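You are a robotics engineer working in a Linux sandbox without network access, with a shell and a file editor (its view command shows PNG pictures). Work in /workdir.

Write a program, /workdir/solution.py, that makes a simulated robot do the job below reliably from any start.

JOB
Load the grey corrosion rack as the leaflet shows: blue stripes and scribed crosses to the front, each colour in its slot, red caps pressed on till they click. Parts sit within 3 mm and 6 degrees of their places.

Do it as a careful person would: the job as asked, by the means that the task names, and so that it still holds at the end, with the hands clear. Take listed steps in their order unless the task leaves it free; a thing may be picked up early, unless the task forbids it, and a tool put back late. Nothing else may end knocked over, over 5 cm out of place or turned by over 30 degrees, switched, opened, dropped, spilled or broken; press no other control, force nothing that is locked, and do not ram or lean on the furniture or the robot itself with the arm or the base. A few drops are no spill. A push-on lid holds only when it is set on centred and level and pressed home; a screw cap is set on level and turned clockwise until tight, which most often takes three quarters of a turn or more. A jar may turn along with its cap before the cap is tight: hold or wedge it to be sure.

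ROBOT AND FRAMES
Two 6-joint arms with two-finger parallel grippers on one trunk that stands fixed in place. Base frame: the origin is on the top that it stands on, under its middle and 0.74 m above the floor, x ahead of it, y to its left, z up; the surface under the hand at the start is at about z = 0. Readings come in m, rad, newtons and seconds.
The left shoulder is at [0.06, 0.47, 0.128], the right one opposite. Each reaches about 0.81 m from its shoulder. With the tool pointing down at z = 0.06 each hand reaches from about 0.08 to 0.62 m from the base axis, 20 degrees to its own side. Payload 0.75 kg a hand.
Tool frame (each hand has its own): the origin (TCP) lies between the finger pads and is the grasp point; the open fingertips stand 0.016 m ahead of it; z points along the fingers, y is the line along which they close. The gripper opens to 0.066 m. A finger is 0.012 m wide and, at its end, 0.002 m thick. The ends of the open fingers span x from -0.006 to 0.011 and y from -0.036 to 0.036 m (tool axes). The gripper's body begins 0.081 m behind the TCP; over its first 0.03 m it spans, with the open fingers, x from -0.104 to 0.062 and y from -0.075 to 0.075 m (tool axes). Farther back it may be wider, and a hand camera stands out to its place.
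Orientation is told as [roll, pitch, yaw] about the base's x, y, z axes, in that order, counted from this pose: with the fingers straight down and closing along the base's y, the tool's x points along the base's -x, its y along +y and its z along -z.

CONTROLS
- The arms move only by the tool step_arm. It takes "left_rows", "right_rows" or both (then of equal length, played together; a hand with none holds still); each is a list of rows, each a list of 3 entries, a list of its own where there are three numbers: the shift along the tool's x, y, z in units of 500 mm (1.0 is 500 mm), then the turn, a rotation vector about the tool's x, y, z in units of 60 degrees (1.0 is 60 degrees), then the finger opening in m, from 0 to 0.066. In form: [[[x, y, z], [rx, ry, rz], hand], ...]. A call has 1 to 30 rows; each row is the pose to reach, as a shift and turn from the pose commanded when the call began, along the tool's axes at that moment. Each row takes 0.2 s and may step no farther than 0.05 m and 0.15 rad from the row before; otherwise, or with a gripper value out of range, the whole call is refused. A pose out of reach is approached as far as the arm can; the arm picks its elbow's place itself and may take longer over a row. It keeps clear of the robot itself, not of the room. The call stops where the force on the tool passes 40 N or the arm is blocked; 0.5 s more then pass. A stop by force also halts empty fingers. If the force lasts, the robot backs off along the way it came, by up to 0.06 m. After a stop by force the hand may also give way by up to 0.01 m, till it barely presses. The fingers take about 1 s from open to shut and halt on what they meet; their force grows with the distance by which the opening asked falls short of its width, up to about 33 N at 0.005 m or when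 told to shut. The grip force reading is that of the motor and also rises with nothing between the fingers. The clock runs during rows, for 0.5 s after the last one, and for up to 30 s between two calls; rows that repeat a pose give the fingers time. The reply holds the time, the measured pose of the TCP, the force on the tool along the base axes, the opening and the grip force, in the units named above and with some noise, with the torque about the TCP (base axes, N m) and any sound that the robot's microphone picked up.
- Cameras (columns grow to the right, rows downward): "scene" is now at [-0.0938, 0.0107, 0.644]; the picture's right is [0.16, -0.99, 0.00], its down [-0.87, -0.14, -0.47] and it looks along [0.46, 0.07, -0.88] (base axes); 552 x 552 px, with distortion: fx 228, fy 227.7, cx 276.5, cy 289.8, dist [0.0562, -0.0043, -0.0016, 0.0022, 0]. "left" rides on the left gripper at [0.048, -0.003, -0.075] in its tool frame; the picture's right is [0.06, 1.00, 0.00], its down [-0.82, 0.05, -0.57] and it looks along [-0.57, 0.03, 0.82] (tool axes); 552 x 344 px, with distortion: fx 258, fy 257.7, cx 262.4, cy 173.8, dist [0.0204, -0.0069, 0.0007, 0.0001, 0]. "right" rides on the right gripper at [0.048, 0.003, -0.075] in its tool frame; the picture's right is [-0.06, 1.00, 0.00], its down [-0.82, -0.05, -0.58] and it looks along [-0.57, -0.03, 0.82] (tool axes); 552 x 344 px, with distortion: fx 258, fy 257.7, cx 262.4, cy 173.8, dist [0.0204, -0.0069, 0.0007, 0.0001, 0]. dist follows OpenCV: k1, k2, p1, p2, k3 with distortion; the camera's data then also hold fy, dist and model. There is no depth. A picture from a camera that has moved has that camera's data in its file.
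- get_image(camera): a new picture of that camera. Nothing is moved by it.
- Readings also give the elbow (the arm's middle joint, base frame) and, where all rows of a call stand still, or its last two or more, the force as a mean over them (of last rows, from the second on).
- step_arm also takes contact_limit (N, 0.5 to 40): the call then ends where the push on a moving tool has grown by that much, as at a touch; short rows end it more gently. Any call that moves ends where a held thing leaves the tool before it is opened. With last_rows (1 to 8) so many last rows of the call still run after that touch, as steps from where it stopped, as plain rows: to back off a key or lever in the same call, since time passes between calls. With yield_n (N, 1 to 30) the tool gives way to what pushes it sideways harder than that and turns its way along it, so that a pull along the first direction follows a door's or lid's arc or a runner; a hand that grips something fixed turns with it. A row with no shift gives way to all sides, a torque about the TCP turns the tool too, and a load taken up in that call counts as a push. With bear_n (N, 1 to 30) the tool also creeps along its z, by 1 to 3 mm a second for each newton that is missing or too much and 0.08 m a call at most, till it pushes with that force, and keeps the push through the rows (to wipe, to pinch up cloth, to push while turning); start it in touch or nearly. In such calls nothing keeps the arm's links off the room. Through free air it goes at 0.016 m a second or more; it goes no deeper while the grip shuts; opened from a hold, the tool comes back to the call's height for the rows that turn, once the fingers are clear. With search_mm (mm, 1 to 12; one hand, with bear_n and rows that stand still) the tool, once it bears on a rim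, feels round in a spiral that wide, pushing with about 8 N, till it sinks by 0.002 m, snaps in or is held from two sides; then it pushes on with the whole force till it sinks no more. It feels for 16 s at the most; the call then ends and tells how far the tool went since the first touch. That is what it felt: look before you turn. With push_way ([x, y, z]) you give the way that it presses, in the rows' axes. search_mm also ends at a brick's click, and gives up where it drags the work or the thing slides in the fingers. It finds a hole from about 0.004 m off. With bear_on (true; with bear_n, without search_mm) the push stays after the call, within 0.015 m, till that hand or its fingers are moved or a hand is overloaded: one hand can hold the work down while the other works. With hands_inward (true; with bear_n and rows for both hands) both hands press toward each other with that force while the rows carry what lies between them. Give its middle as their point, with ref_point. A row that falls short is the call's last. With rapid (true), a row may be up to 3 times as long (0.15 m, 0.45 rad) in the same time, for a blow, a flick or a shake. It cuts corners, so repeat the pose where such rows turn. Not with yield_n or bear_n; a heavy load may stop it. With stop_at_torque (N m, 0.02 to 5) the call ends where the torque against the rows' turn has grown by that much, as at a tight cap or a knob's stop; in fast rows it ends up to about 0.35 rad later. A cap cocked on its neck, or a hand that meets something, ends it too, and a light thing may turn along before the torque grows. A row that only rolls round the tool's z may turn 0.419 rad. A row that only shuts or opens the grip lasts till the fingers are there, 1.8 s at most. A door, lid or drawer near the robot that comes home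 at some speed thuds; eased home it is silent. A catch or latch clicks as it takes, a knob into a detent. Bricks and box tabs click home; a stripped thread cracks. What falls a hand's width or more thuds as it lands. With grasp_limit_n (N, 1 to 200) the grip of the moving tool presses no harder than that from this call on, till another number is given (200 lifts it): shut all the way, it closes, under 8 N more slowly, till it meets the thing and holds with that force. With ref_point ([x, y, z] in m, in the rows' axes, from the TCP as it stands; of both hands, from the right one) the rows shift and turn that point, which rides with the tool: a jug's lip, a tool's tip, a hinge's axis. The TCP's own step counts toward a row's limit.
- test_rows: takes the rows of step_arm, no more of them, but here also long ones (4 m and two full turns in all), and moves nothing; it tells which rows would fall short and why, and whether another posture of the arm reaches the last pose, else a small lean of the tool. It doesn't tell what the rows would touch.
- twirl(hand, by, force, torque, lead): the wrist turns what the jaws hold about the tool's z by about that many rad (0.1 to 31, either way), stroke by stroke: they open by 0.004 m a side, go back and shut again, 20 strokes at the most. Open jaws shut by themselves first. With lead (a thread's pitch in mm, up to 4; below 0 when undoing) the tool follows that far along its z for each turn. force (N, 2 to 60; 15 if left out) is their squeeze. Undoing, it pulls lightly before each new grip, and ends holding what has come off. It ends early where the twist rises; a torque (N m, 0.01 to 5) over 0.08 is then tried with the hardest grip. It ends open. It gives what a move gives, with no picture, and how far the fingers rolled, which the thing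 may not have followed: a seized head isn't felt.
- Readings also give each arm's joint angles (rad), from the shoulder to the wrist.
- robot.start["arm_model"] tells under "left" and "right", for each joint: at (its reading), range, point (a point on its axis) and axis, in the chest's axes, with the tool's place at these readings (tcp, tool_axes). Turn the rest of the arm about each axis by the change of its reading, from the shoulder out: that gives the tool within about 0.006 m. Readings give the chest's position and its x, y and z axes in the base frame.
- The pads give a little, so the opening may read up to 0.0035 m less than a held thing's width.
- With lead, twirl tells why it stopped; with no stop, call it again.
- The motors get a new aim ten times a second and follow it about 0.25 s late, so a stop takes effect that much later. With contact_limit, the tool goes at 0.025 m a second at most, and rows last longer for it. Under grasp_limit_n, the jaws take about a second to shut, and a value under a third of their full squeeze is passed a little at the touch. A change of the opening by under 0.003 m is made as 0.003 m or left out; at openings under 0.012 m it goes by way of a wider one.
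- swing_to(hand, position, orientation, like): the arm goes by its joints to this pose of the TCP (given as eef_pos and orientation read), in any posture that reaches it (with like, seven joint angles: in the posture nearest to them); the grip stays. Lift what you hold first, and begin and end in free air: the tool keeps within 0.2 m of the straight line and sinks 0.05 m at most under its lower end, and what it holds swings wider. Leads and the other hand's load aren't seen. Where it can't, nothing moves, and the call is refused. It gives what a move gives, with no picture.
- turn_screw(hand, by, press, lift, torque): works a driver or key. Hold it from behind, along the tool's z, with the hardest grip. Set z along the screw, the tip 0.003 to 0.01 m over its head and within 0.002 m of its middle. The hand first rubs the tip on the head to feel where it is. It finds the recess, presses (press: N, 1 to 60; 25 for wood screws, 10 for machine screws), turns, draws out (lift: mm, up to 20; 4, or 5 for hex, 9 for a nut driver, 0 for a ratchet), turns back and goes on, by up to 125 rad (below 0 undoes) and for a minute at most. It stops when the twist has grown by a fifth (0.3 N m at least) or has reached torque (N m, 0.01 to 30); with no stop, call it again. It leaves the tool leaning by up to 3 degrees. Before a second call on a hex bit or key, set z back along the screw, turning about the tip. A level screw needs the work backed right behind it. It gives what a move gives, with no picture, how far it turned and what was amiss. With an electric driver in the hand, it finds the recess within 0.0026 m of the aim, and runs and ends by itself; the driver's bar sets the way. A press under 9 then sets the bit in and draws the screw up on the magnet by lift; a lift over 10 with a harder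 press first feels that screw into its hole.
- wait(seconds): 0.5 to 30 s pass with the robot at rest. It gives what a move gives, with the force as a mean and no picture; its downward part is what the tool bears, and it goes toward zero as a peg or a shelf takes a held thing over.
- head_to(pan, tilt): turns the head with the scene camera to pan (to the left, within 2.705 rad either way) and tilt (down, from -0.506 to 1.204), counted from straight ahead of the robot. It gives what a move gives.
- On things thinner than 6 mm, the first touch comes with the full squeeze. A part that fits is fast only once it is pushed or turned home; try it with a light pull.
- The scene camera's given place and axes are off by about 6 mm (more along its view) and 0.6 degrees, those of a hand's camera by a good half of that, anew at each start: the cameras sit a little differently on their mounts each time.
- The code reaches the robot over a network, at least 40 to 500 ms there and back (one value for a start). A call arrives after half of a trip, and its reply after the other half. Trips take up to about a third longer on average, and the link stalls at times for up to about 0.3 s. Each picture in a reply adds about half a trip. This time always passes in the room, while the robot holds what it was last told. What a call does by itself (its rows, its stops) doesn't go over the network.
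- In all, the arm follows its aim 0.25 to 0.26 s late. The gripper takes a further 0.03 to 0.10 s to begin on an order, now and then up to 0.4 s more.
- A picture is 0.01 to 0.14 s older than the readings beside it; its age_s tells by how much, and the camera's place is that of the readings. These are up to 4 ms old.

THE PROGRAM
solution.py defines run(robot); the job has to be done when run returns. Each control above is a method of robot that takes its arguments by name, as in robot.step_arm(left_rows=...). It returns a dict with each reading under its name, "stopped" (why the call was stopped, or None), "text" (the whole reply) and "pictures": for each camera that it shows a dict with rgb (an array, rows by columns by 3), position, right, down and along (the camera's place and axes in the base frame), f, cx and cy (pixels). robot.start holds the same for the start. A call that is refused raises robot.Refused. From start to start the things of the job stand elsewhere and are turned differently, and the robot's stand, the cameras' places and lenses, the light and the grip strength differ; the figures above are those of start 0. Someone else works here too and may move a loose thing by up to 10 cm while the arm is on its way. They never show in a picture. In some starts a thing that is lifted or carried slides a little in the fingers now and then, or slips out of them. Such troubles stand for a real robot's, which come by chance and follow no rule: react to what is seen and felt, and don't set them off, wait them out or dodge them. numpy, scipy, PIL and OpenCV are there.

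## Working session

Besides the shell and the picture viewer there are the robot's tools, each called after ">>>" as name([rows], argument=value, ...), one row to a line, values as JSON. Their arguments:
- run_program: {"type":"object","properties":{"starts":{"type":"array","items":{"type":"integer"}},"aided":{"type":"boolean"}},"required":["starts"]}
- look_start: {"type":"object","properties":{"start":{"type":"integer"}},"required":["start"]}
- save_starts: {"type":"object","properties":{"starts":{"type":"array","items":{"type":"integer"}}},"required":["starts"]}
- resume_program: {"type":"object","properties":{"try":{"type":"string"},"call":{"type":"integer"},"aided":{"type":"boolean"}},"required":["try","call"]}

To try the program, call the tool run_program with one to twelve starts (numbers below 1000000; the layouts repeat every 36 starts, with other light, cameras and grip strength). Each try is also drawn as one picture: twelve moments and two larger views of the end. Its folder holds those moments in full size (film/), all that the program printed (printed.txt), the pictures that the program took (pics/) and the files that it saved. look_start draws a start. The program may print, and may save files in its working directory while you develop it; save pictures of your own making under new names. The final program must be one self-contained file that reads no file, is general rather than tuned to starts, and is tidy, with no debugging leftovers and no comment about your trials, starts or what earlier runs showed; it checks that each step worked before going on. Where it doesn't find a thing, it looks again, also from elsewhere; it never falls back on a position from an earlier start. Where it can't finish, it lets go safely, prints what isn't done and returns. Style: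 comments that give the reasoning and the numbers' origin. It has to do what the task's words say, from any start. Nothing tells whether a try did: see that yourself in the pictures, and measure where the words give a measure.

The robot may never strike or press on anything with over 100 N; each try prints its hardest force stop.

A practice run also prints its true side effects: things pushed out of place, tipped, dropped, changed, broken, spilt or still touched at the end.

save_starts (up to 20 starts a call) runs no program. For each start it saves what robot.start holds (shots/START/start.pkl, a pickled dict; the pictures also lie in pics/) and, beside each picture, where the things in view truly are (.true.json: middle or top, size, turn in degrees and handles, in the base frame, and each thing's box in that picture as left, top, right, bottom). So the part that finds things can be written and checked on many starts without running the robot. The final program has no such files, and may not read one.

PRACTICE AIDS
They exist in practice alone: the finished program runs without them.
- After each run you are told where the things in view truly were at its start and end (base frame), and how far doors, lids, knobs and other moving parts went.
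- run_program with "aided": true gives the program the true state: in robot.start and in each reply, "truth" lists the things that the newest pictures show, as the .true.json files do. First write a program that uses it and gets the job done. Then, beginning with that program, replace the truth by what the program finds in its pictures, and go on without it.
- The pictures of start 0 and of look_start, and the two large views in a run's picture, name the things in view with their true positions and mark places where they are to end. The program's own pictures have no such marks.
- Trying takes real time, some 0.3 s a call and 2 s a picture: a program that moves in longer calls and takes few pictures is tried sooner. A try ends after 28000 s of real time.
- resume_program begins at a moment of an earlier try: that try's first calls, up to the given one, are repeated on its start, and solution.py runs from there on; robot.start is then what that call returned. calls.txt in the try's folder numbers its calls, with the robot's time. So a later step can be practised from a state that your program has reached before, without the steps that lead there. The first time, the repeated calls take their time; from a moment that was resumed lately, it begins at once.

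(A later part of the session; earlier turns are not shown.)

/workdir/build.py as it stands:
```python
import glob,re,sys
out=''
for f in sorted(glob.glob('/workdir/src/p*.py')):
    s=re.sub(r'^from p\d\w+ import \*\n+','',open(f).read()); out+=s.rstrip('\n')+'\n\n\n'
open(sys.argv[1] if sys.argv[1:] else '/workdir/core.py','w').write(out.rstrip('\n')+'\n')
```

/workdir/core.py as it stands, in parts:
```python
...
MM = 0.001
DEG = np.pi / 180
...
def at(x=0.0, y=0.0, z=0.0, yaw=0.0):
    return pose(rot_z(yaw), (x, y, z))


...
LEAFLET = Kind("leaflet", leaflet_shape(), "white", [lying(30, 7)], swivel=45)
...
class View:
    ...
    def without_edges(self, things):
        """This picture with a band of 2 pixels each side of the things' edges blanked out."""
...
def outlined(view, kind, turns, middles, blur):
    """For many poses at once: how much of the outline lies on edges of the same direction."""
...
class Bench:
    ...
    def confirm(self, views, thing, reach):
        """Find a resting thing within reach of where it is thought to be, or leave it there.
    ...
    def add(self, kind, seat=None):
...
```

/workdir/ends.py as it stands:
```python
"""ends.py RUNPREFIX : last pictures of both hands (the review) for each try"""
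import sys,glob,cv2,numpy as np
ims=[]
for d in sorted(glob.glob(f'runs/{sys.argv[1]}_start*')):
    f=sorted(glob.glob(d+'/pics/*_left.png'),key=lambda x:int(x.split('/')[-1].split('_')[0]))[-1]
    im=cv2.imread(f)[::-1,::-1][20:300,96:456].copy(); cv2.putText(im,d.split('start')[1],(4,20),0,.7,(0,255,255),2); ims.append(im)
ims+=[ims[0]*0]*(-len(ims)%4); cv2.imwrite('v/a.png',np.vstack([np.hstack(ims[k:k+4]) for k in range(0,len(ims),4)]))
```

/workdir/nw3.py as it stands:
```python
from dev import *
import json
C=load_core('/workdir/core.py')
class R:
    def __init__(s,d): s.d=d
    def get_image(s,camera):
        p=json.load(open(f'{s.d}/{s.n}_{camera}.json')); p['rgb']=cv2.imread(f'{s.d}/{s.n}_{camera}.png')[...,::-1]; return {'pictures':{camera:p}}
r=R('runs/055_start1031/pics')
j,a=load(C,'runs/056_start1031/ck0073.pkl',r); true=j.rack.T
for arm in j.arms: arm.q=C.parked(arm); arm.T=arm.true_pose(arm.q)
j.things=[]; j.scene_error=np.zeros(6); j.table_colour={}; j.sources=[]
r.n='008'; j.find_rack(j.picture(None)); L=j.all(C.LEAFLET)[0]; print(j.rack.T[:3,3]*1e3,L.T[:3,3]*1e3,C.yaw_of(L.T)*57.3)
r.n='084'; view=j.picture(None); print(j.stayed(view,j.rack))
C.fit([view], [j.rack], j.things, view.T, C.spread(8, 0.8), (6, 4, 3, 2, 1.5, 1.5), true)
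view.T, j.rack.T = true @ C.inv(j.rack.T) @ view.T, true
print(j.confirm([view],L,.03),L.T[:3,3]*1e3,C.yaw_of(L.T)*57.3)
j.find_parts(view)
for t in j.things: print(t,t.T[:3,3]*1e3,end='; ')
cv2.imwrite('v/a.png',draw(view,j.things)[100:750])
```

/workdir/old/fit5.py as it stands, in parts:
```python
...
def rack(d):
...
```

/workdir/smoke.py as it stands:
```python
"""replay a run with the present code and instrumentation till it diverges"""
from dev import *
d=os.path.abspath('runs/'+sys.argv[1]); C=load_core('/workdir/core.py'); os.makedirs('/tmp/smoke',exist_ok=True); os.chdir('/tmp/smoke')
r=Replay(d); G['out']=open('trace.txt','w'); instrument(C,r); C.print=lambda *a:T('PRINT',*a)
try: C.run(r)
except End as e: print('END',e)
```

```bash
cd /workdir && python pa.py <<'E'
@@ 7
        # The leaflet stands behind the rack; its middle is about 0.27 m back and 0.14 m up.
...
    def find_parts(self, view):
====
        leaflet = self.add(LEAFLET)
        self.find_leaflet(view, leaflet)
        self.rack.doubt = leaflet.doubt = 0.02

    def find_leaflet(self, view, leaflet):
        """The leaflet stands behind the rack and may be no brighter than the table, so its outline
        is tried at all places there. It can be a tenth smaller than the model, which then errs on
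        the safe side. Returns whether the outline shows clearly: chance edges score under 0.4."""
        places = product(np.arange(0.12, 0.27, 5 * MM), np.arange(-0.18, 0.18, 5 * MM), [0], np.arange(-16, 17, 2) * DEG)
        poses = self.rack.T @ np.array([at(*place) for place in places]) @ LEAFLET.rests[0]
        view = view.without_edges([self.rack])
        scores = np.max([outlined(view, LEAFLET, size * poses[:, :3, :3],
                                  poses[:, :3] @ np.r_[size * leaflet.shape.middle, 1], 2) / size
                         for size in np.linspace(0.9, 1.02, 7)], 0)
        leaflet.T = poses[scores.argmax()]
        return scores.max() > 0.5

@@ 7
        if self.confirm([view], leaflet, 0.03):
====
        if self.find_leaflet(view, leaflet):
E
sed -i 's/j.confirm(\[view\],L,.03)/j.find_leaflet(view,L)/' nw3.py; python nw3.py; echo; for r in 056_start1031 052_start1015; do timeout 100 python smoke.py $r; done; awk 'length>120' core.py; diff core.py v/final_b.py | head -40
```

```text
[300.8 -55.9  -0.1] [505.6 -10.1   6.8] 0.23682868218695224
True
True [504.9  -5.    6.9] 0.2756886780093841
rack [310.2 -56.   -0.1]; leaflet [504.9  -5.    6.9]; tray [ 371.2 -403.4    0.1]; rod [ 289.6 -420.8   10. ]; rod [ 284.9 -470.1   10.1]; tube [ 457.3 -363.2   10.1]; tube [ 448.3 -458.8   10.1]; stand [212.9 266.9  -0.1]; panel panel [245.1 356.8  12.9]; panel panel [245.  296.8  12.9]; panel panel [244.9 236.8  12.9]; panel panel [244.8 176.8  12.9]; panel panel [181.1 356.9  12.9]; panel panel [181.  296.9  12.9]; panel panel [180.9 236.9  12.9]; panel panel [180.8 176.9  12.9]; bar [328.1 355.6  -0. ]; bar [467.1 263.3  -0. ]; funnel [  36.5 -245.     0. ]; funnel [ 348.4 -308.6   10. ]; cap [ 293.5 -369.3   10. ]; cap [ 298.1 -321.4   10. ]; 
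END 88 wanted step_arm None
END 215 wanted step_arm None
        places = product(np.arange(0.12, 0.27, 5 * MM), np.arange(-0.18, 0.18, 5 * MM), [0], np.arange(-16, 17, 2) * DEG)
2076a2077
>         # The leaflet stands behind the rack; its middle is about 0.27 m back and 0.14 m up.
2078c2079
<         self.find_leaflet(view, leaflet)
---
>         recognise(view, leaflet, self.things, view.project(apply(self.rack.T, (0.27, 0, 0.14)))[0], 0.16)
2081,2093d2081
<     def find_leaflet(self, view, leaflet):
<         """The leaflet stands behind the rack and may be no brighter than the table, so its outline
<         is tried at all places there. It can be a tenth smaller than the model, which then errs on
<         the safe side. Returns whether the outline shows clearly: chance edges score under 0.4."""
<         places = product(np.arange(0.12, 0.27, 5 * MM), np.arange(-0.18, 0.18, 5 * MM), [0], np.arange(-16, 17, 2) * DEG)
<         poses = self.rack.T @ np.array([at(*place) for place in places]) @ LEAFLET.rests[0]
<         view = view.without_edges([self.rack])
<         scores = np.max([outlined(view, LEAFLET, size * poses[:, :3, :3],
<                                   poses[:, :3] @ np.r_[size * leaflet.shape.middle, 1], 2) / size
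<                          for size in np.linspace(0.9, 1.02, 7)], 0)
<         leaflet.T = poses[scores.argmax()]
<         return scores.max() > 0.5
< 
2129c2117
<         if self.find_leaflet(view, leaflet):
---
>         if self.confirm([view], leaflet, 0.03):
```

View /workdir/v/a.png

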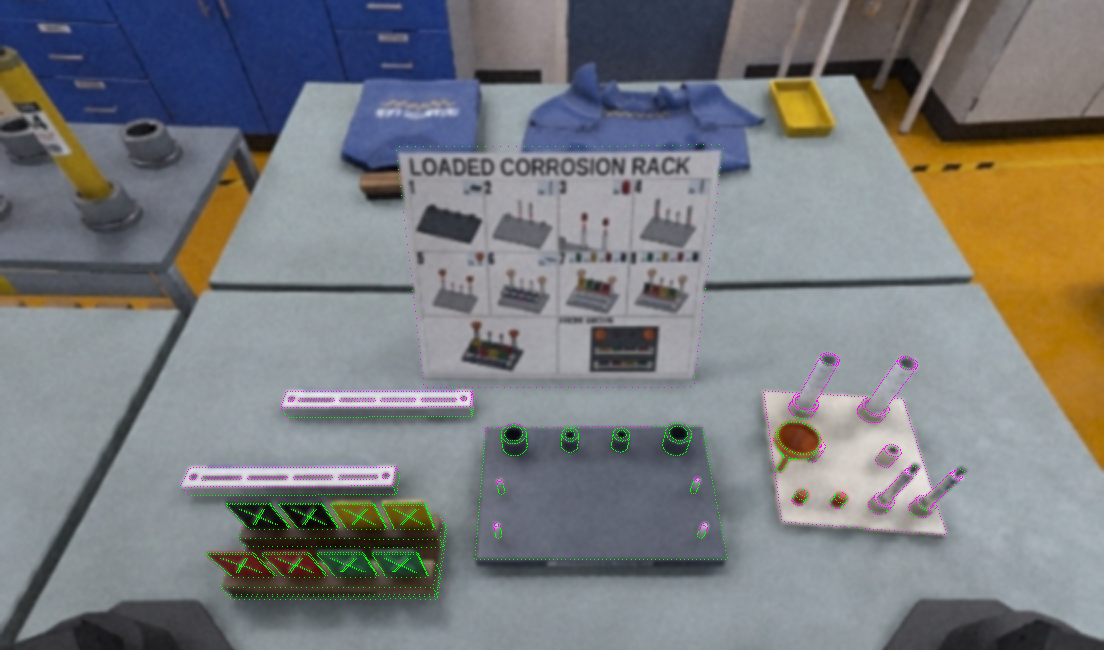

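```bash
cd /workdir && python pa.py <<'E'
@@ 7
        the safe side. Returns whether the outline shows clearly: chance edges score under 0.4."""
...
        view = view.without_edges([self.rack])
====
        the safe side. Returns whether the whole outline shows, which scores 0.6 to 0.9."""
        places = product(range(120, 270, 5), range(-180, 180, 5), range(-16, 17, 2))
        poses = self.rack.T @ np.array([at(x * MM, y * MM, 0, yaw * DEG) for x, y, yaw in places]) @ LEAFLET.rests[0]
E
python nw3.py | head -3; timeout 100 python smoke.py 056_start1031; python build.py /workdir/solution.py; cp solution.py v/final_c.py; awk 'length>120' solution.py; md5sum solution.py core.py
```

```text
[300.8 -55.9  -0.1] [505.6 -10.1   6.8] 0.23682868218695224
True
True [504.9  -5.    6.9] 0.2756886780093841
END 88 wanted step_arm None
7d87e73ce5ab0a4e6b996aea2f6da55c  solution.py
7d87e73ce5ab0a4e6b996aea2f6da55c  core.py
```

>>> run_program(starts=[1032,1033,1034,1035,1036,1037])

```text
start 1032: the program ran to its end; ended at 1118 s after 677 calls; force stops 0; side effects: none; picture: runs/057_start1032/film.png
truly, at the start (base frame, m): slotted bar middle [0.385, 0.342, 0.011], turned -90.0 degrees; slotted bar middle [0.536, 0.347, 0.011], turned -81.0 degrees; scribed panel middle [0.243, 0.37, 0.051], turned -71.0 degrees; scribed panel middle [0.183, 0.349, 0.051], turned -71.0 degrees; scribed panel middle [0.283, 0.257, 0.051], turned -71.0 degrees; scribed panel middle [0.222, 0.236, 0.051], turned -71.0 degrees; scribed panel middle [0.302, 0.2, 0.051], turned -71.0 degrees; scribed panel middle [0.242, 0.179, 0.051], turned -71.0 degrees; scribed panel middle [0.263, 0.314, 0.051], turned -71.0 degrees; scribed panel middle [0.203, 0.293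, 0.051], turned -71.0 degrees; rod sample middle [0.272, -0.364, 0.057], turned -91.0 degrees; measuring tube middle [0.433, -0.295, 0.06], turned -91.0 degrees; fog funnel middle [0.117, -0.142, 0.036], turned -44.0 degrees; rod sample middle [0.271, -0.414, 0.057], turned -91.0 degrees; measuring tube middle [0.431, -0.391, 0.06], turned -91.0 degrees; fog funnel middle [0.108, -0.31, 0.036], turned 147.0 degrees
truly, at the end (base frame, m): slotted bar middle [0.304, -0.055, 0.034], turned -90.0 degrees; slotted bar middle [0.238, -0.055, 0.034], turned -90.0 degrees; scribed panel middle [0.247, 0.035, 0.064], turned -90.0 degrees; scribed panel middle [0.247, -0.026, 0.064], turned -90.0 degrees; scribed panel middle [0.247, -0.086, 0.064], turned -90.0 degrees; scribed panel middle [0.247, -0.146, 0.064], turned -90.0 degrees; scribed panel middle [0.314, 0.034, 0.064], turned -90.0 degrees; scribed panel middle [0.314, -0.025, 0.064], turned -90.0 degrees; scribed panel middle [0.313, -0.086, 0.064], turned -90.0 degrees; scribed panel middle [0.313, -0.146, 0.064], turned -90.0 degrees; rod sample middle [0.38, -0.09, 0.07], turned -59.0 degrees; measuring tube middle [0.38, -0.167, 0.073], turned -75.0 degrees; fog funnel middle [0.38, 0.057, 0.12], turned -16.0 degrees; rod sample middle [0.38, -0.02, 0.07], turned -88.0 degrees; measuring tube middle [0.38, 0.057, 0.073], turned -46.0 degrees; fog funnel middle [0.38, -0.167, 0.121], turned 117.0 degrees
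Trying again, as the rod has slid in the fingers.
Trying again, as the left arm was stopped: stopped in row 5 (left hand): the held thing left the tool; the commanded pose is now the measured one.
The rack is loaded.

start 1033: the program ran to its end; ended at 1155 s after 720 calls; force stops 0; side effects: none; picture: runs/057_start1033/film.png
truly, at the start (base frame, m): slotted bar middle [0.431, 0.272, 0.011], turned -90.0 degrees; slotted bar middle [0.593, 0.252, 0.011], turned 68.0 degrees; scribed panel middle [0.303, 0.328, 0.051], turned -95.0 degrees; scribed panel middle [0.24, 0.333, 0.051], turned -95.0 degrees; scribed panel middle [0.293, 0.208, 0.051], turned -95.0 degrees; scribed panel middle [0.23, 0.214, 0.051], turned -95.0 degrees; scribed panel middle [0.288, 0.149, 0.051], turned -95.0 degrees; scribed panel middle [0.225, 0.154, 0.051], turned -95.0 degrees; scribed panel middle [0.298, 0.268, 0.051], turned -95.0 degrees; scribed panel middle [0.235, 0.274, 0.051], turned -95.0 degrees; rod sample middle [0.324, -0.459, 0.057], turned -72.0 degrees; measuring tube middle [0.455, -0.341, 0.06], turned -72.0 degrees; fog funnel middle [0.181, -0.051, 0.036], turned -64.0 degrees; rod sample middle [0.34, -0.506, 0.057], turned -72.0 degrees; measuring tube middle [0.484, -0.432, 0.06], turned -72.0 degrees; fog funnel middle [0.153, -0.298, 0.036], turned -25.0 degrees
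truly, at the end (base frame, m): slotted bar middle [0.354, -0.104, 0.034], turned -90.0 degrees; slotted bar middle [0.288, -0.104, 0.034], turned -90.0 degrees; scribed panel middle [0.363, -0.134, 0.064], turned -90.0 degrees; scribed panel middle [0.363, -0.194, 0.064], turned -90.0 degrees; scribed panel middle [0.297, -0.135, 0.064], turned -90.0 degrees; scribed panel middle [0.297, -0.194, 0.064], turned -90.0 degrees; scribed panel middle [0.364, -0.014, 0.064], turned -90.0 degrees; scribed panel middle [0.363, -0.075, 0.064], turned -90.0 degrees; scribed panel middle [0.297, -0.015, 0.064], turned -90.0 degrees; scribed panel middle [0.297, -0.074, 0.064], turned -90.0 degrees; rod sample middle [0.43, -0.07, 0.07], turned -46.0 degrees; measuring tube middle [0.43, 0.007, 0.073], turned -32.0 degrees; fog funnel middle [0.43, 0.007, 0.12], turned -32.0 degrees; rod sample middle [0.43, -0.14, 0.07], turned -32.0 degrees; measuring tube middle [0.43, -0.217, 0.073], turned -42.0 degrees; fog funnel middle [0.43, -0.217, 0.12], turned -42.0 degrees
The rack is loaded.

start 1034: the program ran to its end; ended at 1342 s after 757 calls; force stops 0; side effects: none; picture: runs/057_start1034/film.png
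truly, at the start (base frame, m): slotted bar middle [0.43, 0.268, 0.011], turned -91.0 degrees; slotted bar middle [0.481, 0.237, 0.011], turned -90.0 degrees; scribed panel middle [0.351, 0.282, 0.051], turned -116.0 degrees; scribed panel middle [0.293, 0.31, 0.051], turned -116.0 degrees; scribed panel middle [0.298, 0.174, 0.051], turned -116.0 degrees; scribed panel middle [0.241, 0.202, 0.051], turned -116.0 degrees; scribed panel middle [0.272, 0.12, 0.051], turned -116.0 degrees; scribed panel middle [0.215, 0.148, 0.051], turned -116.0 degrees; scribed panel middle [0.324, 0.228, 0.051], turned -116.0 degrees; scribed panel middle [0.267, 0.256, 0.051], turned -116.0 degrees; rod sample middle [0.368, -0.48, 0.057], turned -87.0 degrees; measuring tube middle [0.524, -0.398, 0.06], turned -87.0 degrees; fog funnel middle [0.181, -0.175, 0.036], turned -1.0 degrees; rod sample middle [0.371, -0.53, 0.057], turned -87.0 degrees; measuring tube middle [0.529, -0.494, 0.06], turned -87.0 degrees; fog funnel middle [0.462, -0.352, 0.046], turned -12.0 degrees
truly, at the end (base frame, m): slotted bar middle [0.354, -0.104, 0.034], turned -90.0 degrees; slotted bar middle [0.288, -0.104, 0.034], turned -90.0 degrees; scribed panel middle [0.364, -0.134, 0.064], turned -90.0 degrees; scribed panel middle [0.364, -0.195, 0.064], turned -90.0 degrees; scribed panel middle [0.298, -0.134, 0.064], turned -90.0 degrees; scribed panel middle [0.364, -0.074, 0.064], turned -90.0 degrees; scribed panel middle [0.364, -0.014, 0.064], turned -90.0 degrees; scribed panel middle [0.297, -0.194, 0.064], turned -90.0 degrees; scribed panel middle [0.298, -0.015, 0.064], turned -90.0 degrees; scribed panel middle [0.298, -0.074, 0.064], turned -90.0 degrees; rod sample middle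 [0.43, -0.14, 0.07], turned -45.0 degrees; measuring tube middle [0.43, -0.217, 0.073], turned -63.0 degrees; fog funnel middle [0.43, -0.217, 0.12], turned -33.0 degrees; rod sample middle [0.43, -0.07, 0.07], turned 29.0 degrees; measuring tube middle [0.43, 0.007, 0.073], turned -30.0 degrees; fog funnel middle [0.43, 0.007, 0.12], turned 34.0 degrees
Trying again, as the green panel has slid in the fingers.
Trying again, as the green panel has slid in the fingers.
Trying again, as the green panel has slid in the fingers.
Trying again, as the green panel has slid in the fingers.
Trying again, as the green panel has slid in the fingers.
Trying again, as the green panel has slid in the fingers.
Trying again, as the green panel is not where it was.
The rack is loaded.

start 1035: the program ran to its end; ended at 997 s after 665 calls; force stops 0; side effects: none; picture: runs/057_start1035/film.png
truly, at the start (base frame, m): slotted bar middle [0.378, 0.294, 0.011], turned -84.0 degrees; slotted bar middle [0.484, 0.274, 0.011], turned -91.0 degrees; scribed panel middle [0.29, 0.386, 0.051], turned -86.0 degrees; scribed panel middle [0.226, 0.381, 0.051], turned -86.0 degrees; scribed panel middle [0.299, 0.266, 0.051], turned -86.0 degrees; scribed panel middle [0.235, 0.261, 0.051], turned -86.0 degrees; scribed panel middle [0.304, 0.206, 0.051], turned -86.0 degrees; scribed panel middle [0.24, 0.201, 0.051], turned -86.0 degrees; scribed panel middle [0.295, 0.326, 0.051], turned -86.0 degrees; scribed panel middle [0.231, 0.321, 0.051], turned -86.0 degrees; rod sample middle [0.34, -0.366, 0.057], turned -90.0 degrees; measuring tube middle [0.5, -0.293, 0.06], turned -90.0 degrees; fog funnel middle [0.089, -0.211, 0.036], turned -61.0 degrees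; rod sample middle [0.34, -0.416, 0.057], turned -90.0 degrees; measuring tube middle [0.5, -0.389, 0.06], turned -90.0 degrees; masking cap middle [0.342, -0.242, 0.017], turned -164.0 degrees
truly, at the end (base frame, m): slotted bar middle [0.288, -0.055, 0.034], turned -90.0 degrees; slotted bar middle [0.354, -0.056, 0.034], turned -90.0 degrees; scribed panel middle [0.363, -0.085, 0.064], turned -90.0 degrees; scribed panel middle [0.363, -0.145, 0.064], turned -90.0 degrees; scribed panel middle [0.298, -0.085, 0.064], turned -90.0 degrees; scribed panel middle [0.298, -0.145, 0.064], turned -90.0 degrees; scribed panel middle [0.364, 0.034, 0.064], turned -90.0 degrees; scribed panel middle [0.363, -0.026, 0.064], turned -90.0 degrees; scribed panel middle [0.297, 0.035, 0.064], turned -90.0 degrees; scribed panel middle [0.298, -0.024, 0.064], turned -90.0 degrees; rod sample middle [0.43, -0.09, 0.07], turned -59.0 degrees; measuring tube middle [0.43, -0.167, 0.073], turned -60.0 degrees; fog funnel middle [0.43, 0.057, 0.121], turned -1.0 degrees; rod sample middle [0.43, -0.02, 0.07], turned -74.0 degrees; measuring tube middle [0.43, 0.057, 0.073], turned -45.0 degrees; fog funnel middle [0.43, -0.167, 0.12], turned 60.0 degrees
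The rack is loaded.

start 1036: the program ran to its end; ended at 1043 s after 683 calls; force stops 0; side effects: none; picture: runs/057_start1036/film.png
truly, at the start (base frame, m): slotted bar middle [0.425, 0.325, 0.011], turned -90.0 degrees; slotted bar middle [0.608, 0.38, 0.011], turned 27.0 degrees; scribed panel middle [0.356, 0.427, 0.051], turned -100.0 degrees; scribed panel middle [0.293, 0.438, 0.051], turned -100.0 degrees; scribed panel middle [0.336, 0.309, 0.051], turned -100.0 degrees; scribed panel middle [0.273, 0.319, 0.051], turned -100.0 degrees; scribed panel middle [0.326, 0.249, 0.051], turned -100.0 degrees; scribed panel middle [0.263, 0.26, 0.051], turned -100.0 degrees; scribed panel middle [0.346, 0.368, 0.051], turned -100.0 degrees; scribed panel middle [0.283, 0.378, 0.051], turned -100.0 degrees; rod sample middle [0.305, -0.308, 0.057], turned -92.0 degrees; measuring tube middle [0.468, -0.241, 0.06], turned -92.0 degrees; fog funnel middle [0.186, -0.187, 0.036], turned -97.0 degrees; rod sample middle [0.303, -0.358, 0.057], turned -92.0 degrees; measuring tube middle [0.464, -0.337, 0.06], turned -92.0 degrees; fog funnel middle [0.254, -0.498, 0.036], turned -155.0 degrees
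truly, at the end (base frame, m): slotted bar middle [0.354, -0.005, 0.034], turned -90.0 degrees; slotted bar middle [0.288, -0.006, 0.034], turned -90.0 degrees; scribed panel middle [0.298, 0.084, 0.064], turned -90.0 degrees; scribed panel middle [0.363, -0.096, 0.064], turned -90.0 degrees; scribed panel middle [0.298, -0.035, 0.064], turned -90.0 degrees; scribed panel middle [0.298, -0.095, 0.064], turned -90.0 degrees; scribed panel middle [0.363, 0.085, 0.064], turned -90.0 degrees; scribed panel middle [0.363, 0.025, 0.064], turned -90.0 degrees; scribed panel middle [0.363, -0.035, 0.064], turned -90.0 degrees; scribed panel middle [0.298, 0.024, 0.064], turned -90.0 degrees; rod sample middle [0.43, -0.04, 0.07], turned -88.0 degrees; measuring tube middle [0.43, 0.107, 0.073], turned -121.0 degrees; fog funnel middle [0.429, 0.107, 0.121], turned -68.0 degrees; rod sample middle [0.43, 0.03, 0.07], turned -61.0 degrees; measuring tube middle [0.43, -0.117, 0.073], turned -74.0 degrees; fog funnel middle [0.43, -0.117, 0.12], turned -107.0 degrees
Trying again, as the cap did not click.
The rack is loaded.

start 1037: the program ran to its end; ended at 1914 s after 1092 calls; force stops 0; side effects: none; picture: runs/057_start1037/film.png
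truly, at the start (base frame, m): slotted bar middle [0.396, 0.265, 0.011], turned -103.0 degrees; slotted bar middle [0.605, 0.169, 0.011], turned 144.0 degrees; scribed panel middle [0.292, 0.3, 0.051], turned -108.0 degrees; scribed panel middle [0.231, 0.319, 0.051], turned -108.0 degrees; scribed panel middle [0.255, 0.186, 0.051], turned -108.0 degrees; scribed panel middle [0.194, 0.205, 0.051], turned -108.0 degrees; scribed panel middle [0.237, 0.129, 0.051], turned -108.0 degrees; scribed panel middle [0.176, 0.148, 0.051], turned -108.0 degrees; scribed panel middle [0.273, 0.243, 0.051], turned -108.0 degrees; scribed panel middle [0.212, 0.262, 0.051], turned -108.0 degrees; rod sample middle [0.303, -0.434, 0.057], turned -83.0 degrees; measuring tube middle [0.452, -0.341, 0.06], turned -83.0 degrees; fog funnel middle [0.054, -0.269, 0.036], turned 132.0 degrees; rod sample middle [0.31, -0.484, 0.057], turned -83.0 degrees; measuring tube middle [0.465, -0.436, 0.06], turned -83.0 degrees; fog funnel middle [0.385, -0.492, 0.046], turned -172.0 degrees
truly, at the end (base frame, m): slotted bar middle [0.354, -0.105, 0.034], turned -90.0 degrees; slotted bar middle [0.288, -0.105, 0.034], turned -90.0 degrees; scribed panel middle [0.364, -0.134, 0.064], turned -90.0 degrees; scribed panel middle [0.364, -0.194, 0.064], turned -90.0 degrees; scribed panel middle [0.297, -0.135, 0.064], turned -90.0 degrees; scribed panel middle [0.364, -0.074, 0.064], turned -90.0 degrees; scribed panel middle [0.364, -0.014, 0.064], turned -90.0 degrees; scribed panel middle [0.297, -0.195, 0.064], turned -90.0 degrees; scribed panel middle [0.297, -0.014, 0.064], turned -90.0 degrees; scribed panel middle [0.297, -0.075, 0.064], turned -90.0 degrees; rod sample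 middle [0.43, -0.14, 0.07], turned -45.0 degrees; measuring tube middle [0.43, -0.217, 0.073], turned -71.0 degrees; fog funnel middle [0.43, 0.006, 0.12], turned 28.0 degrees; rod sample middle [0.43, -0.07, 0.07], turned -52.0 degrees; measuring tube middle [0.43, 0.007, 0.073], turned -31.0 degrees; fog funnel middle [0.43, -0.217, 0.121], turned -142.0 degrees
Trying again, as the funnel is not where it was.
Trying again, as the left arm cannot reach that far.
Trying again, as the left arm was stopped: stopped in row 4 (left hand): the held thing left the tool; the commanded pose is now the measured one.
Trying again, as the left arm was stopped: stopped in row 4 (left hand): the held thing left the tool; the commanded pose is now the measured one.
Trying again, as the green panel lies otherwise than it seemed.
Trying again, as the green panel lies otherwise than it seemed.
Trying again, as the green panel has slid in the fingers.
Trying again, as the green panel has slid in the fingers.
Trying again, as the yellow panel has slid in the fingers.
Trying again, as the yellow panel has slid in the fingers.
Trying again, as the yellow panel does not go into its seat.
Trying again, as the yellow panel has slid in the fingers.
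Trying again, as the yellow panel has slid in the fingers.
Trying again, as the yellow panel has slid in the fingers.
Trying again, as the yellow panel has slid in the fingers.
Trying again, as the right arm was stopped: stopped in row 15 (right hand): the held thing left the tool; the commanded pose is now the measured one.
Trying again, as the fingers closed to 0 mm on the yellow panel.
Trying again, as the green panel lies otherwise than it seemed.
Trying again, as the green panel is not where it was.
Trying again, as the right arm cannot reach that far.
Trying again, as the green panel lies otherwise than it seemed.
Trying again, as the green panel has slid in the fingers.
Trying again, as the green panel has slid in the fingers.
Trying again, as the red panel lies otherwise than it seemed.
The rack is loaded.
```

```bash
cd /workdir && cat endbig.py; python endbig.py 057_; cp v/a.png v/b.png; python ends.py 057
```

```text
"""endbig.py RUN: the rack in the large end view of film.png"""
import sys,glob,cv2,numpy as np
ims=[]
for d in sorted(sum((glob.glob(f'runs/{a}*') for a in sys.argv[1:]),[])):
    im=cv2.imread(d+'/film.png')[600:1000,120:520]
    m=(im[...,0]>200)&(im[...,2]>200)&(im[...,1]<90); y,x=np.nonzero(m); cx,cy=int(np.median(x)),int((y.min()+y.max())/2)
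    c=cv2.resize(im[cy-50:cy+50,cx-60:cx+60],(516,430),interpolation=cv2.INTER_CUBIC); cv2.putText(c,d.split('start')[1],(4,22),0,.8,(255,255,255),2); ims.append(c)
ims+=[ims[0]*0]*(-len(ims)%3); cv2.imwrite('v/a.png',np.vstack([np.hstack(ims[k:k+3]) for k in range(0,len(ims),3)]))
```

View /workdir/v/a.png

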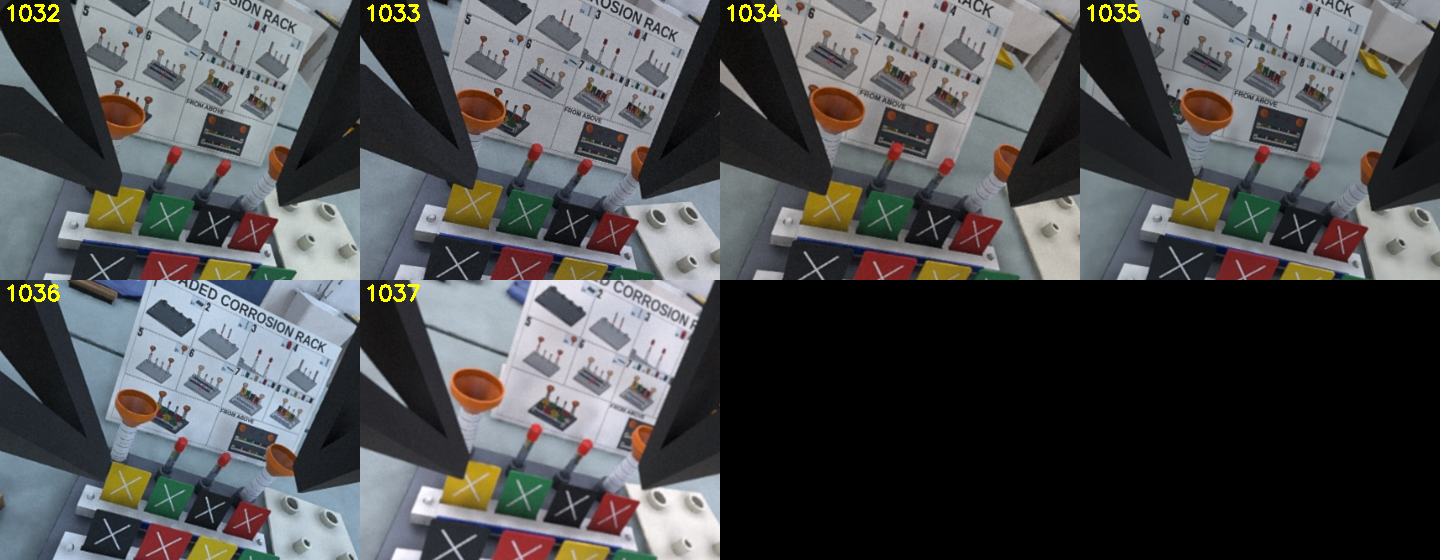

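View /workdir/v/b.png

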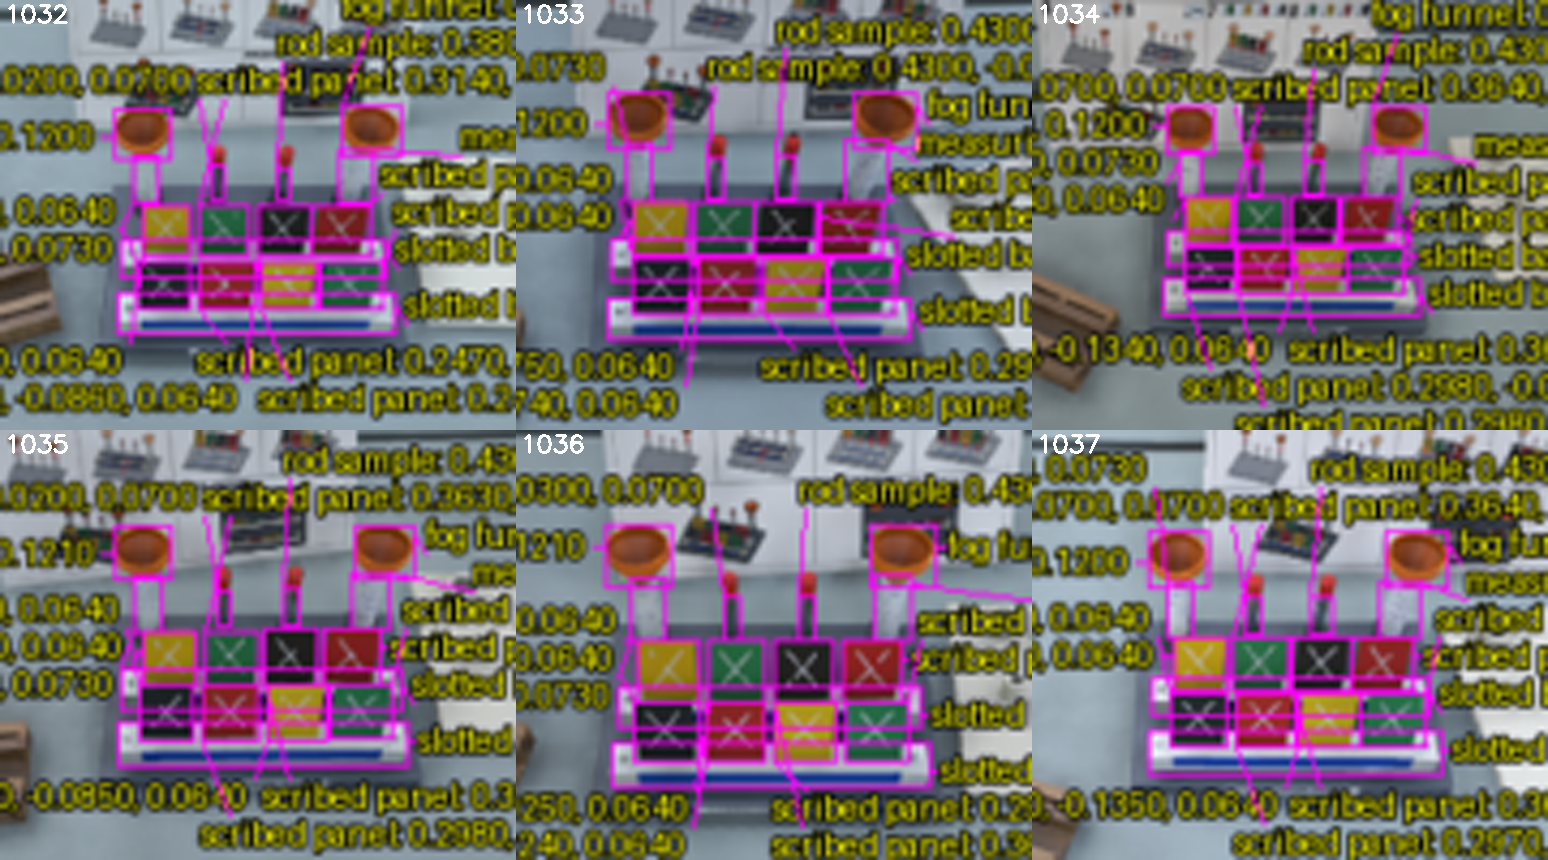

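>>> run_program(starts=[1038,1039,1040,1041,1042,1043])

```text
start 1038: the program ran to its end; ended at 1136 s after 633 calls; force stops 0; side effects: none; picture: runs/058_start1038/film.png
truly, at the start (base frame, m): slotted bar middle [0.418, 0.405, 0.011], turned -93.0 degrees; slotted bar middle [0.495, 0.458, 0.011], turned 93.0 degrees; scribed panel middle [0.358, 0.518, 0.051], turned -94.0 degrees; scribed panel middle [0.294, 0.522, 0.051], turned -94.0 degrees; scribed panel middle [0.35, 0.398, 0.051], turned -94.0 degrees; scribed panel middle [0.286, 0.402, 0.051], turned -94.0 degrees; scribed panel middle [0.346, 0.338, 0.051], turned -94.0 degrees; scribed panel middle [0.282, 0.343, 0.051], turned -94.0 degrees; scribed panel middle [0.354, 0.458, 0.051], turned -94.0 degrees; scribed panel middle [0.29, 0.462, 0.051], turned -94.0 degrees; rod sample middle [0.208, -0.283, 0.057], turned -71.0 degrees; measuring tube middle [0.336, -0.163, 0.06], turned -71.0 degrees; fog funnel middle [0.17, 0.066, 0.036], turned -80.0 degrees; rod sample middle [0.224, -0.331, 0.057], turned -71.0 degrees; measuring tube middle [0.367, -0.254, 0.06], turned -71.0 degrees; fog funnel middle [0.498, -0.167, 0.036], turned -131.0 degrees
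truly, at the end (base frame, m): slotted bar middle [0.288, 0.094, 0.034], turned -90.0 degrees; slotted bar middle [0.354, 0.095, 0.034], turned -90.0 degrees; scribed panel middle [0.297, 0.184, 0.064], turned -90.0 degrees; scribed panel middle [0.364, 0.005, 0.064], turned -90.0 degrees; scribed panel middle [0.297, 0.065, 0.064], turned -90.0 degrees; scribed panel middle [0.297, 0.004, 0.064], turned -90.0 degrees; scribed panel middle [0.363, 0.184, 0.064], turned -90.0 degrees; scribed panel middle [0.363, 0.125, 0.064], turned -90.0 degrees; scribed panel middle [0.363, 0.064, 0.064], turned -90.0 degrees; scribed panel middle [0.297, 0.124, 0.064], turned -90.0 degrees; rod sample middle [0.43, 0.06, 0.07], turned -106.0 degrees; measuring tube middle [0.43, 0.207, 0.073], turned -61.0 degrees; fog funnel middle [0.43, 0.207, 0.12], turned -31.0 degrees; rod sample middle [0.43, 0.13, 0.07], turned -121.0 degrees; measuring tube middle [0.43, -0.017, 0.073], turned -60.0 degrees; fog funnel middle [0.43, -0.017, 0.121], turned -99.0 degrees
The rack is loaded.

start 1039: the program ran to its end; ended at 1475 s after 778 calls; force stops 0; side effects: none; picture: runs/058_start1039/film.png
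truly, at the start (base frame, m): slotted bar middle [0.432, 0.416, 0.011], turned 174.0 degrees; slotted bar middle [0.539, 0.249, 0.011], turned 165.0 degrees; scribed panel middle [0.275, 0.299, 0.051], turned -85.0 degrees; scribed panel middle [0.211, 0.294, 0.051], turned -85.0 degrees; scribed panel middle [0.285, 0.179, 0.051], turned -85.0 degrees; scribed panel middle [0.221, 0.174, 0.051], turned -85.0 degrees; scribed panel middle [0.289, 0.119, 0.051], turned -85.0 degrees; scribed panel middle [0.226, 0.114, 0.051], turned -85.0 degrees; scribed panel middle [0.28, 0.239, 0.051], turned -85.0 degrees; scribed panel middle [0.216, 0.234, 0.051], turned -85.0 degrees; rod sample middle [0.31, -0.428, 0.057], turned -114.0 degrees; measuring tube middle [0.486, -0.426, 0.06], turned -114.0 degrees; fog funnel middle [0.096, -0.253, 0.036], turned 132.0 degrees; rod sample middle [0.289, -0.473, 0.057], turned -114.0 degrees; measuring tube middle [0.446, -0.514, 0.06], turned -114.0 degrees; fog funnel middle [0.459, -0.319, 0.016], turned -44.0 degrees
truly, at the end (base frame, m): slotted bar middle [0.354, -0.105, 0.034], turned -90.0 degrees; slotted bar middle [0.288, -0.105, 0.034], turned -90.0 degrees; scribed panel middle [0.364, -0.135, 0.064], turned -90.0 degrees; scribed panel middle [0.364, -0.194, 0.064], turned -90.0 degrees; scribed panel middle [0.297, -0.136, 0.064], turned -90.0 degrees; scribed panel middle [0.297, -0.195, 0.064], turned -90.0 degrees; scribed panel middle [0.364, -0.014, 0.064], turned -90.0 degrees; scribed panel middle [0.364, -0.074, 0.064], turned -90.0 degrees; scribed panel middle [0.298, -0.016, 0.064], turned -90.0 degrees; scribed panel middle [0.298, -0.076, 0.064], turned -90.0 degrees; rod sample middle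 [0.43, -0.07, 0.07], turned -91.0 degrees; measuring tube middle [0.43, 0.007, 0.073], turned -74.0 degrees; fog funnel middle [0.43, 0.007, 0.12], turned 166.0 degrees; rod sample middle [0.43, -0.14, 0.07], turned -76.0 degrees; measuring tube middle [0.43, -0.217, 0.073], turned -74.0 degrees; fog funnel middle [0.43, -0.217, 0.12], turned 159.0 degrees
Trying again, as the green panel has slid in the fingers.
Trying again, as the green panel has slid in the fingers.
The rack is loaded.

start 1040: the program ran to its end; ended at 1776 s after 1014 calls; force stops 0; side effects: none; picture: runs/058_start1040/film.png
truly, at the start (base frame, m): slotted bar middle [0.381, 0.378, 0.011], turned -86.0 degrees; slotted bar middle [0.55, 0.327, 0.011], turned -91.0 degrees; scribed panel middle [0.296, 0.487, 0.051], turned -102.0 degrees; scribed panel middle [0.233, 0.501, 0.051], turned -102.0 degrees; scribed panel middle [0.27, 0.37, 0.051], turned -102.0 degrees; scribed panel middle [0.207, 0.384, 0.051], turned -102.0 degrees; scribed panel middle [0.257, 0.312, 0.051], turned -102.0 degrees; scribed panel middle [0.194, 0.325, 0.051], turned -102.0 degrees; scribed panel middle [0.283, 0.429, 0.051], turned -102.0 degrees; scribed panel middle [0.22, 0.443, 0.051], turned -102.0 degrees; rod sample middle [0.23, -0.29, 0.057], turned -90.0 degrees; measuring tube middle [0.39, -0.217, 0.06], turned -90.0 degrees; fog funnel middle [0.301, -0.394, 0.036], turned -175.0 degrees; rod sample middle [0.23, -0.34, 0.057], turned -90.0 degrees; measuring tube middle [0.39, -0.313, 0.06], turned -90.0 degrees; fog funnel middle [0.09, -0.265, 0.036], turned 103.0 degrees
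truly, at the end (base frame, m): slotted bar middle [0.304, 0.045, 0.034], turned -90.0 degrees; slotted bar middle [0.238, 0.045, 0.034], turned -90.0 degrees; scribed panel middle [0.247, 0.136, 0.064], turned -90.0 degrees; scribed panel middle [0.247, 0.076, 0.064], turned -90.0 degrees; scribed panel middle [0.247, 0.016, 0.064], turned -90.0 degrees; scribed panel middle [0.247, -0.045, 0.064], turned -90.0 degrees; scribed panel middle [0.314, 0.135, 0.064], turned -90.0 degrees; scribed panel middle [0.314, 0.076, 0.064], turned -90.0 degrees; scribed panel middle [0.314, 0.015, 0.064], turned -90.0 degrees; scribed panel middle [0.314, -0.045, 0.064], turned -90.0 degrees; rod sample middle [0.38, 0.08, 0.07], turned -30.0 degrees; measuring tube middle [0.38, 0.157, 0.073], turned 15.0 degrees; fog funnel middle [0.38, 0.157, 0.12], turned -43.0 degrees; rod sample middle [0.38, 0.01, 0.07], turned -46.0 degrees; measuring tube middle [0.38, -0.067, 0.073], turned -75.0 degrees; fog funnel middle [0.38, -0.067, 0.12], turned 74.0 degrees
Trying again, as the cap has slid in the fingers.
Trying again, as the cap has slid in the fingers.
Trying again, as the bar has slid in the fingers.
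Trying again, as the bar has slid in the fingers.
Trying again, as the bar has slid in the fingers.
Trying again, as the bar has slid in the fingers.
Trying again, as the bar has slid in the fingers.
Trying again, as the bar has slid in the fingers.
Trying again, as the bar has slid in the fingers.
Trying again, as the bar has slid in the fingers.
Trying again, as the bar has slid in the fingers.
The rack is loaded.

start 1041: the program ran to its end; ended at 1135 s after 687 calls; force stops 0; side effects: none; picture: runs/058_start1041/film.png
truly, at the start (base frame, m): slotted bar middle [0.45, 0.332, 0.011], turned -81.0 degrees; slotted bar middle [0.654, 0.348, 0.011], turned -124.0 degrees; scribed panel middle [0.269, 0.403, 0.051], turned -65.0 degrees; scribed panel middle [0.211, 0.376, 0.051], turned -65.0 degrees; scribed panel middle [0.32, 0.294, 0.051], turned -65.0 degrees; scribed panel middle [0.262, 0.267, 0.051], turned -65.0 degrees; scribed panel middle [0.346, 0.24, 0.051], turned -65.0 degrees; scribed panel middle [0.288, 0.213, 0.051], turned -65.0 degrees; scribed panel middle [0.295, 0.349, 0.051], turned -65.0 degrees; scribed panel middle [0.237, 0.321, 0.051], turned -65.0 degrees; rod sample middle [0.328, -0.323, 0.057], turned -91.0 degrees; measuring tube middle [0.489, -0.252, 0.06], turned -91.0 degrees; fog funnel middle [0.218, -0.395, 0.036], turned 61.0 degrees; rod sample middle [0.328, -0.373, 0.057], turned -91.0 degrees; measuring tube middle [0.488, -0.348, 0.06], turned -91.0 degrees; fog funnel middle [0.4, -0.469, 0.036], turned -38.0 degrees
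truly, at the end (base frame, m): slotted bar middle [0.354, -0.005, 0.034], turned -90.0 degrees; slotted bar middle [0.288, -0.005, 0.034], turned -90.0 degrees; scribed panel middle [0.297, 0.084, 0.064], turned -90.0 degrees; scribed panel middle [0.297, 0.024, 0.064], turned -90.0 degrees; scribed panel middle [0.297, -0.036, 0.064], turned -90.0 degrees; scribed panel middle [0.297, -0.096, 0.064], turned -90.0 degrees; scribed panel middle [0.364, 0.085, 0.064], turned -90.0 degrees; scribed panel middle [0.364, 0.025, 0.064], turned -90.0 degrees; scribed panel middle [0.364, -0.036, 0.064], turned -90.0 degrees; scribed panel middle [0.364, -0.096, 0.064], turned -90.0 degrees; rod sample middle [0.43, -0.04, 0.07], turned -75.0 degrees; measuring tube middle [0.43, -0.117, 0.073], turned -74.0 degrees; fog funnel middle [0.43, -0.117, 0.12], turned -7.0 degrees; rod sample middle [0.43, 0.03, 0.07], turned -61.0 degrees; measuring tube middle [0.43, 0.107, 0.073], turned 31.0 degrees; fog funnel middle [0.43, 0.107, 0.12], turned 124.0 degrees
Trying again, as the tube lies otherwise than it seemed.
Trying again, as the funnel is not where it was.
The rack is loaded.

start 1042: the program ran to its end; ended at 1110 s after 663 calls; force stops 0; side effects: none; picture: runs/058_start1042/film.png
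truly, at the start (base frame, m): slotted bar middle [0.405, 0.279, 0.011], turned -89.0 degrees; slotted bar middle [0.522, 0.259, 0.011], turned -102.0 degrees; scribed panel middle [0.317, 0.342, 0.051], turned -85.0 degrees; scribed panel middle [0.254, 0.337, 0.051], turned -85.0 degrees; scribed panel middle [0.327, 0.222, 0.051], turned -85.0 degrees; scribed panel middle [0.264, 0.217, 0.051], turned -85.0 degrees; scribed panel middle [0.332, 0.163, 0.051], turned -85.0 degrees; scribed panel middle [0.269, 0.157, 0.051], turned -85.0 degrees; scribed panel middle [0.322, 0.282, 0.051], turned -85.0 degrees; scribed panel middle [0.259, 0.277, 0.051], turned -85.0 degrees; rod sample middle [0.26, -0.382, 0.057], turned -84.0 degrees; measuring tube middle [0.412, -0.293, 0.06], turned -84.0 degrees; fog funnel middle [0.539, -0.385, 0.036], turned 76.0 degrees; rod sample middle [0.265, -0.432, 0.057], turned -84.0 degrees; measuring tube middle [0.422, -0.389, 0.06], turned -84.0 degrees; fog funnel middle [0.298, -0.521, 0.036], turned -29.0 degrees
truly, at the end (base frame, m): slotted bar middle [0.288, -0.055, 0.034], turned -90.0 degrees; slotted bar middle [0.354, -0.055, 0.034], turned -90.0 degrees; scribed panel middle [0.298, 0.036, 0.064], turned -90.0 degrees; scribed panel middle [0.363, -0.146, 0.064], turned -90.0 degrees; scribed panel middle [0.297, -0.085, 0.064], turned -90.0 degrees; scribed panel middle [0.297, -0.146, 0.064], turned -90.0 degrees; scribed panel middle [0.363, 0.034, 0.064], turned -90.0 degrees; scribed panel middle [0.363, -0.025, 0.064], turned -90.0 degrees; scribed panel middle [0.363, -0.086, 0.064], turned -90.0 degrees; scribed panel middle [0.297, -0.026, 0.064], turned -90.0 degrees; rod sample middle [0.43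, -0.02, 0.07], turned -30.0 degrees; measuring tube middle [0.43, 0.057, 0.073], turned -59.0 degrees; fog funnel middle [0.43, 0.057, 0.121], turned 135.0 degrees; rod sample middle [0.43, -0.09, 0.07], turned -44.0 degrees; measuring tube middle [0.43, -0.167, 0.073], turned -59.0 degrees; fog funnel middle [0.43, -0.167, 0.12], turned 31.0 degrees
The rack is loaded.

start 1043: the program ran to its end; ended at 1218 s after 757 calls; force stops 0; side effects: none; picture: runs/058_start1043/film.png
truly, at the start (base frame, m): slotted bar middle [0.456, 0.222, 0.011], turned -98.0 degrees; slotted bar middle [0.658, 0.206, 0.011], turned 65.0 degrees; scribed panel middle [0.273, 0.32, 0.051], turned -66.0 degrees; scribed panel middle [0.215, 0.294, 0.051], turned -66.0 degrees; scribed panel middle [0.323, 0.211, 0.051], turned -66.0 degrees; scribed panel middle [0.264, 0.185, 0.051], turned -66.0 degrees; scribed panel middle [0.347, 0.156, 0.051], turned -66.0 degrees; scribed panel middle [0.289, 0.13, 0.051], turned -66.0 degrees; scribed panel middle [0.298, 0.266, 0.051], turned -66.0 degrees; scribed panel middle [0.24, 0.239, 0.051], turned -66.0 degrees; rod sample middle [0.267, -0.449, 0.057], turned -89.0 degrees; measuring tube middle [0.426, -0.373, 0.06], turned -89.0 degrees; fog funnel middle [0.189, -0.116, 0.036], turned -85.0 degrees; rod sample middle [0.268, -0.499, 0.057], turned -89.0 degrees; measuring tube middle [0.428, -0.469, 0.06], turned -89.0 degrees; fog funnel middle [0.353, -0.624, 0.036], turned 121.0 degrees
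truly, at the end (base frame, m): slotted bar middle [0.354, -0.105, 0.034], turned -90.0 degrees; slotted bar middle [0.288, -0.105, 0.034], turned -90.0 degrees; scribed panel middle [0.297, -0.014, 0.064], turned -90.0 degrees; scribed panel middle [0.363, -0.194, 0.064], turned -90.0 degrees; scribed panel middle [0.363, -0.015, 0.064], turned -90.0 degrees; scribed panel middle [0.297, -0.195, 0.064], turned -90.0 degrees; scribed panel middle [0.297, -0.134, 0.064], turned -90.0 degrees; scribed panel middle [0.363, -0.074, 0.064], turned -90.0 degrees; scribed panel middle [0.363, -0.134, 0.064], turned -90.0 degrees; scribed panel middle [0.297, -0.075, 0.064], turned -90.0 degrees; rod sample middle [0.43, -0.14, 0.07], turned -43.0 degrees; measuring tube middle [0.43, -0.217, 0.073], turned -75.0 degrees; fog funnel middle [0.43, 0.007, 0.12], turned -59.0 degrees; rod sample middle [0.43, -0.07, 0.07], turned -2.0 degrees; measuring tube middle [0.43, 0.007, 0.073], turned -29.0 degrees; fog funnel middle [0.43, -0.217, 0.121], turned -178.0 degrees
Trying again, as the yellow panel lies otherwise than it seemed.
Trying again, as the right arm was stopped: stopped in row 6 (right hand): the held thing left the tool; the commanded pose is now the measured one.
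Trying again, as the green panel has slid in the fingers.
The rack is loaded.
```

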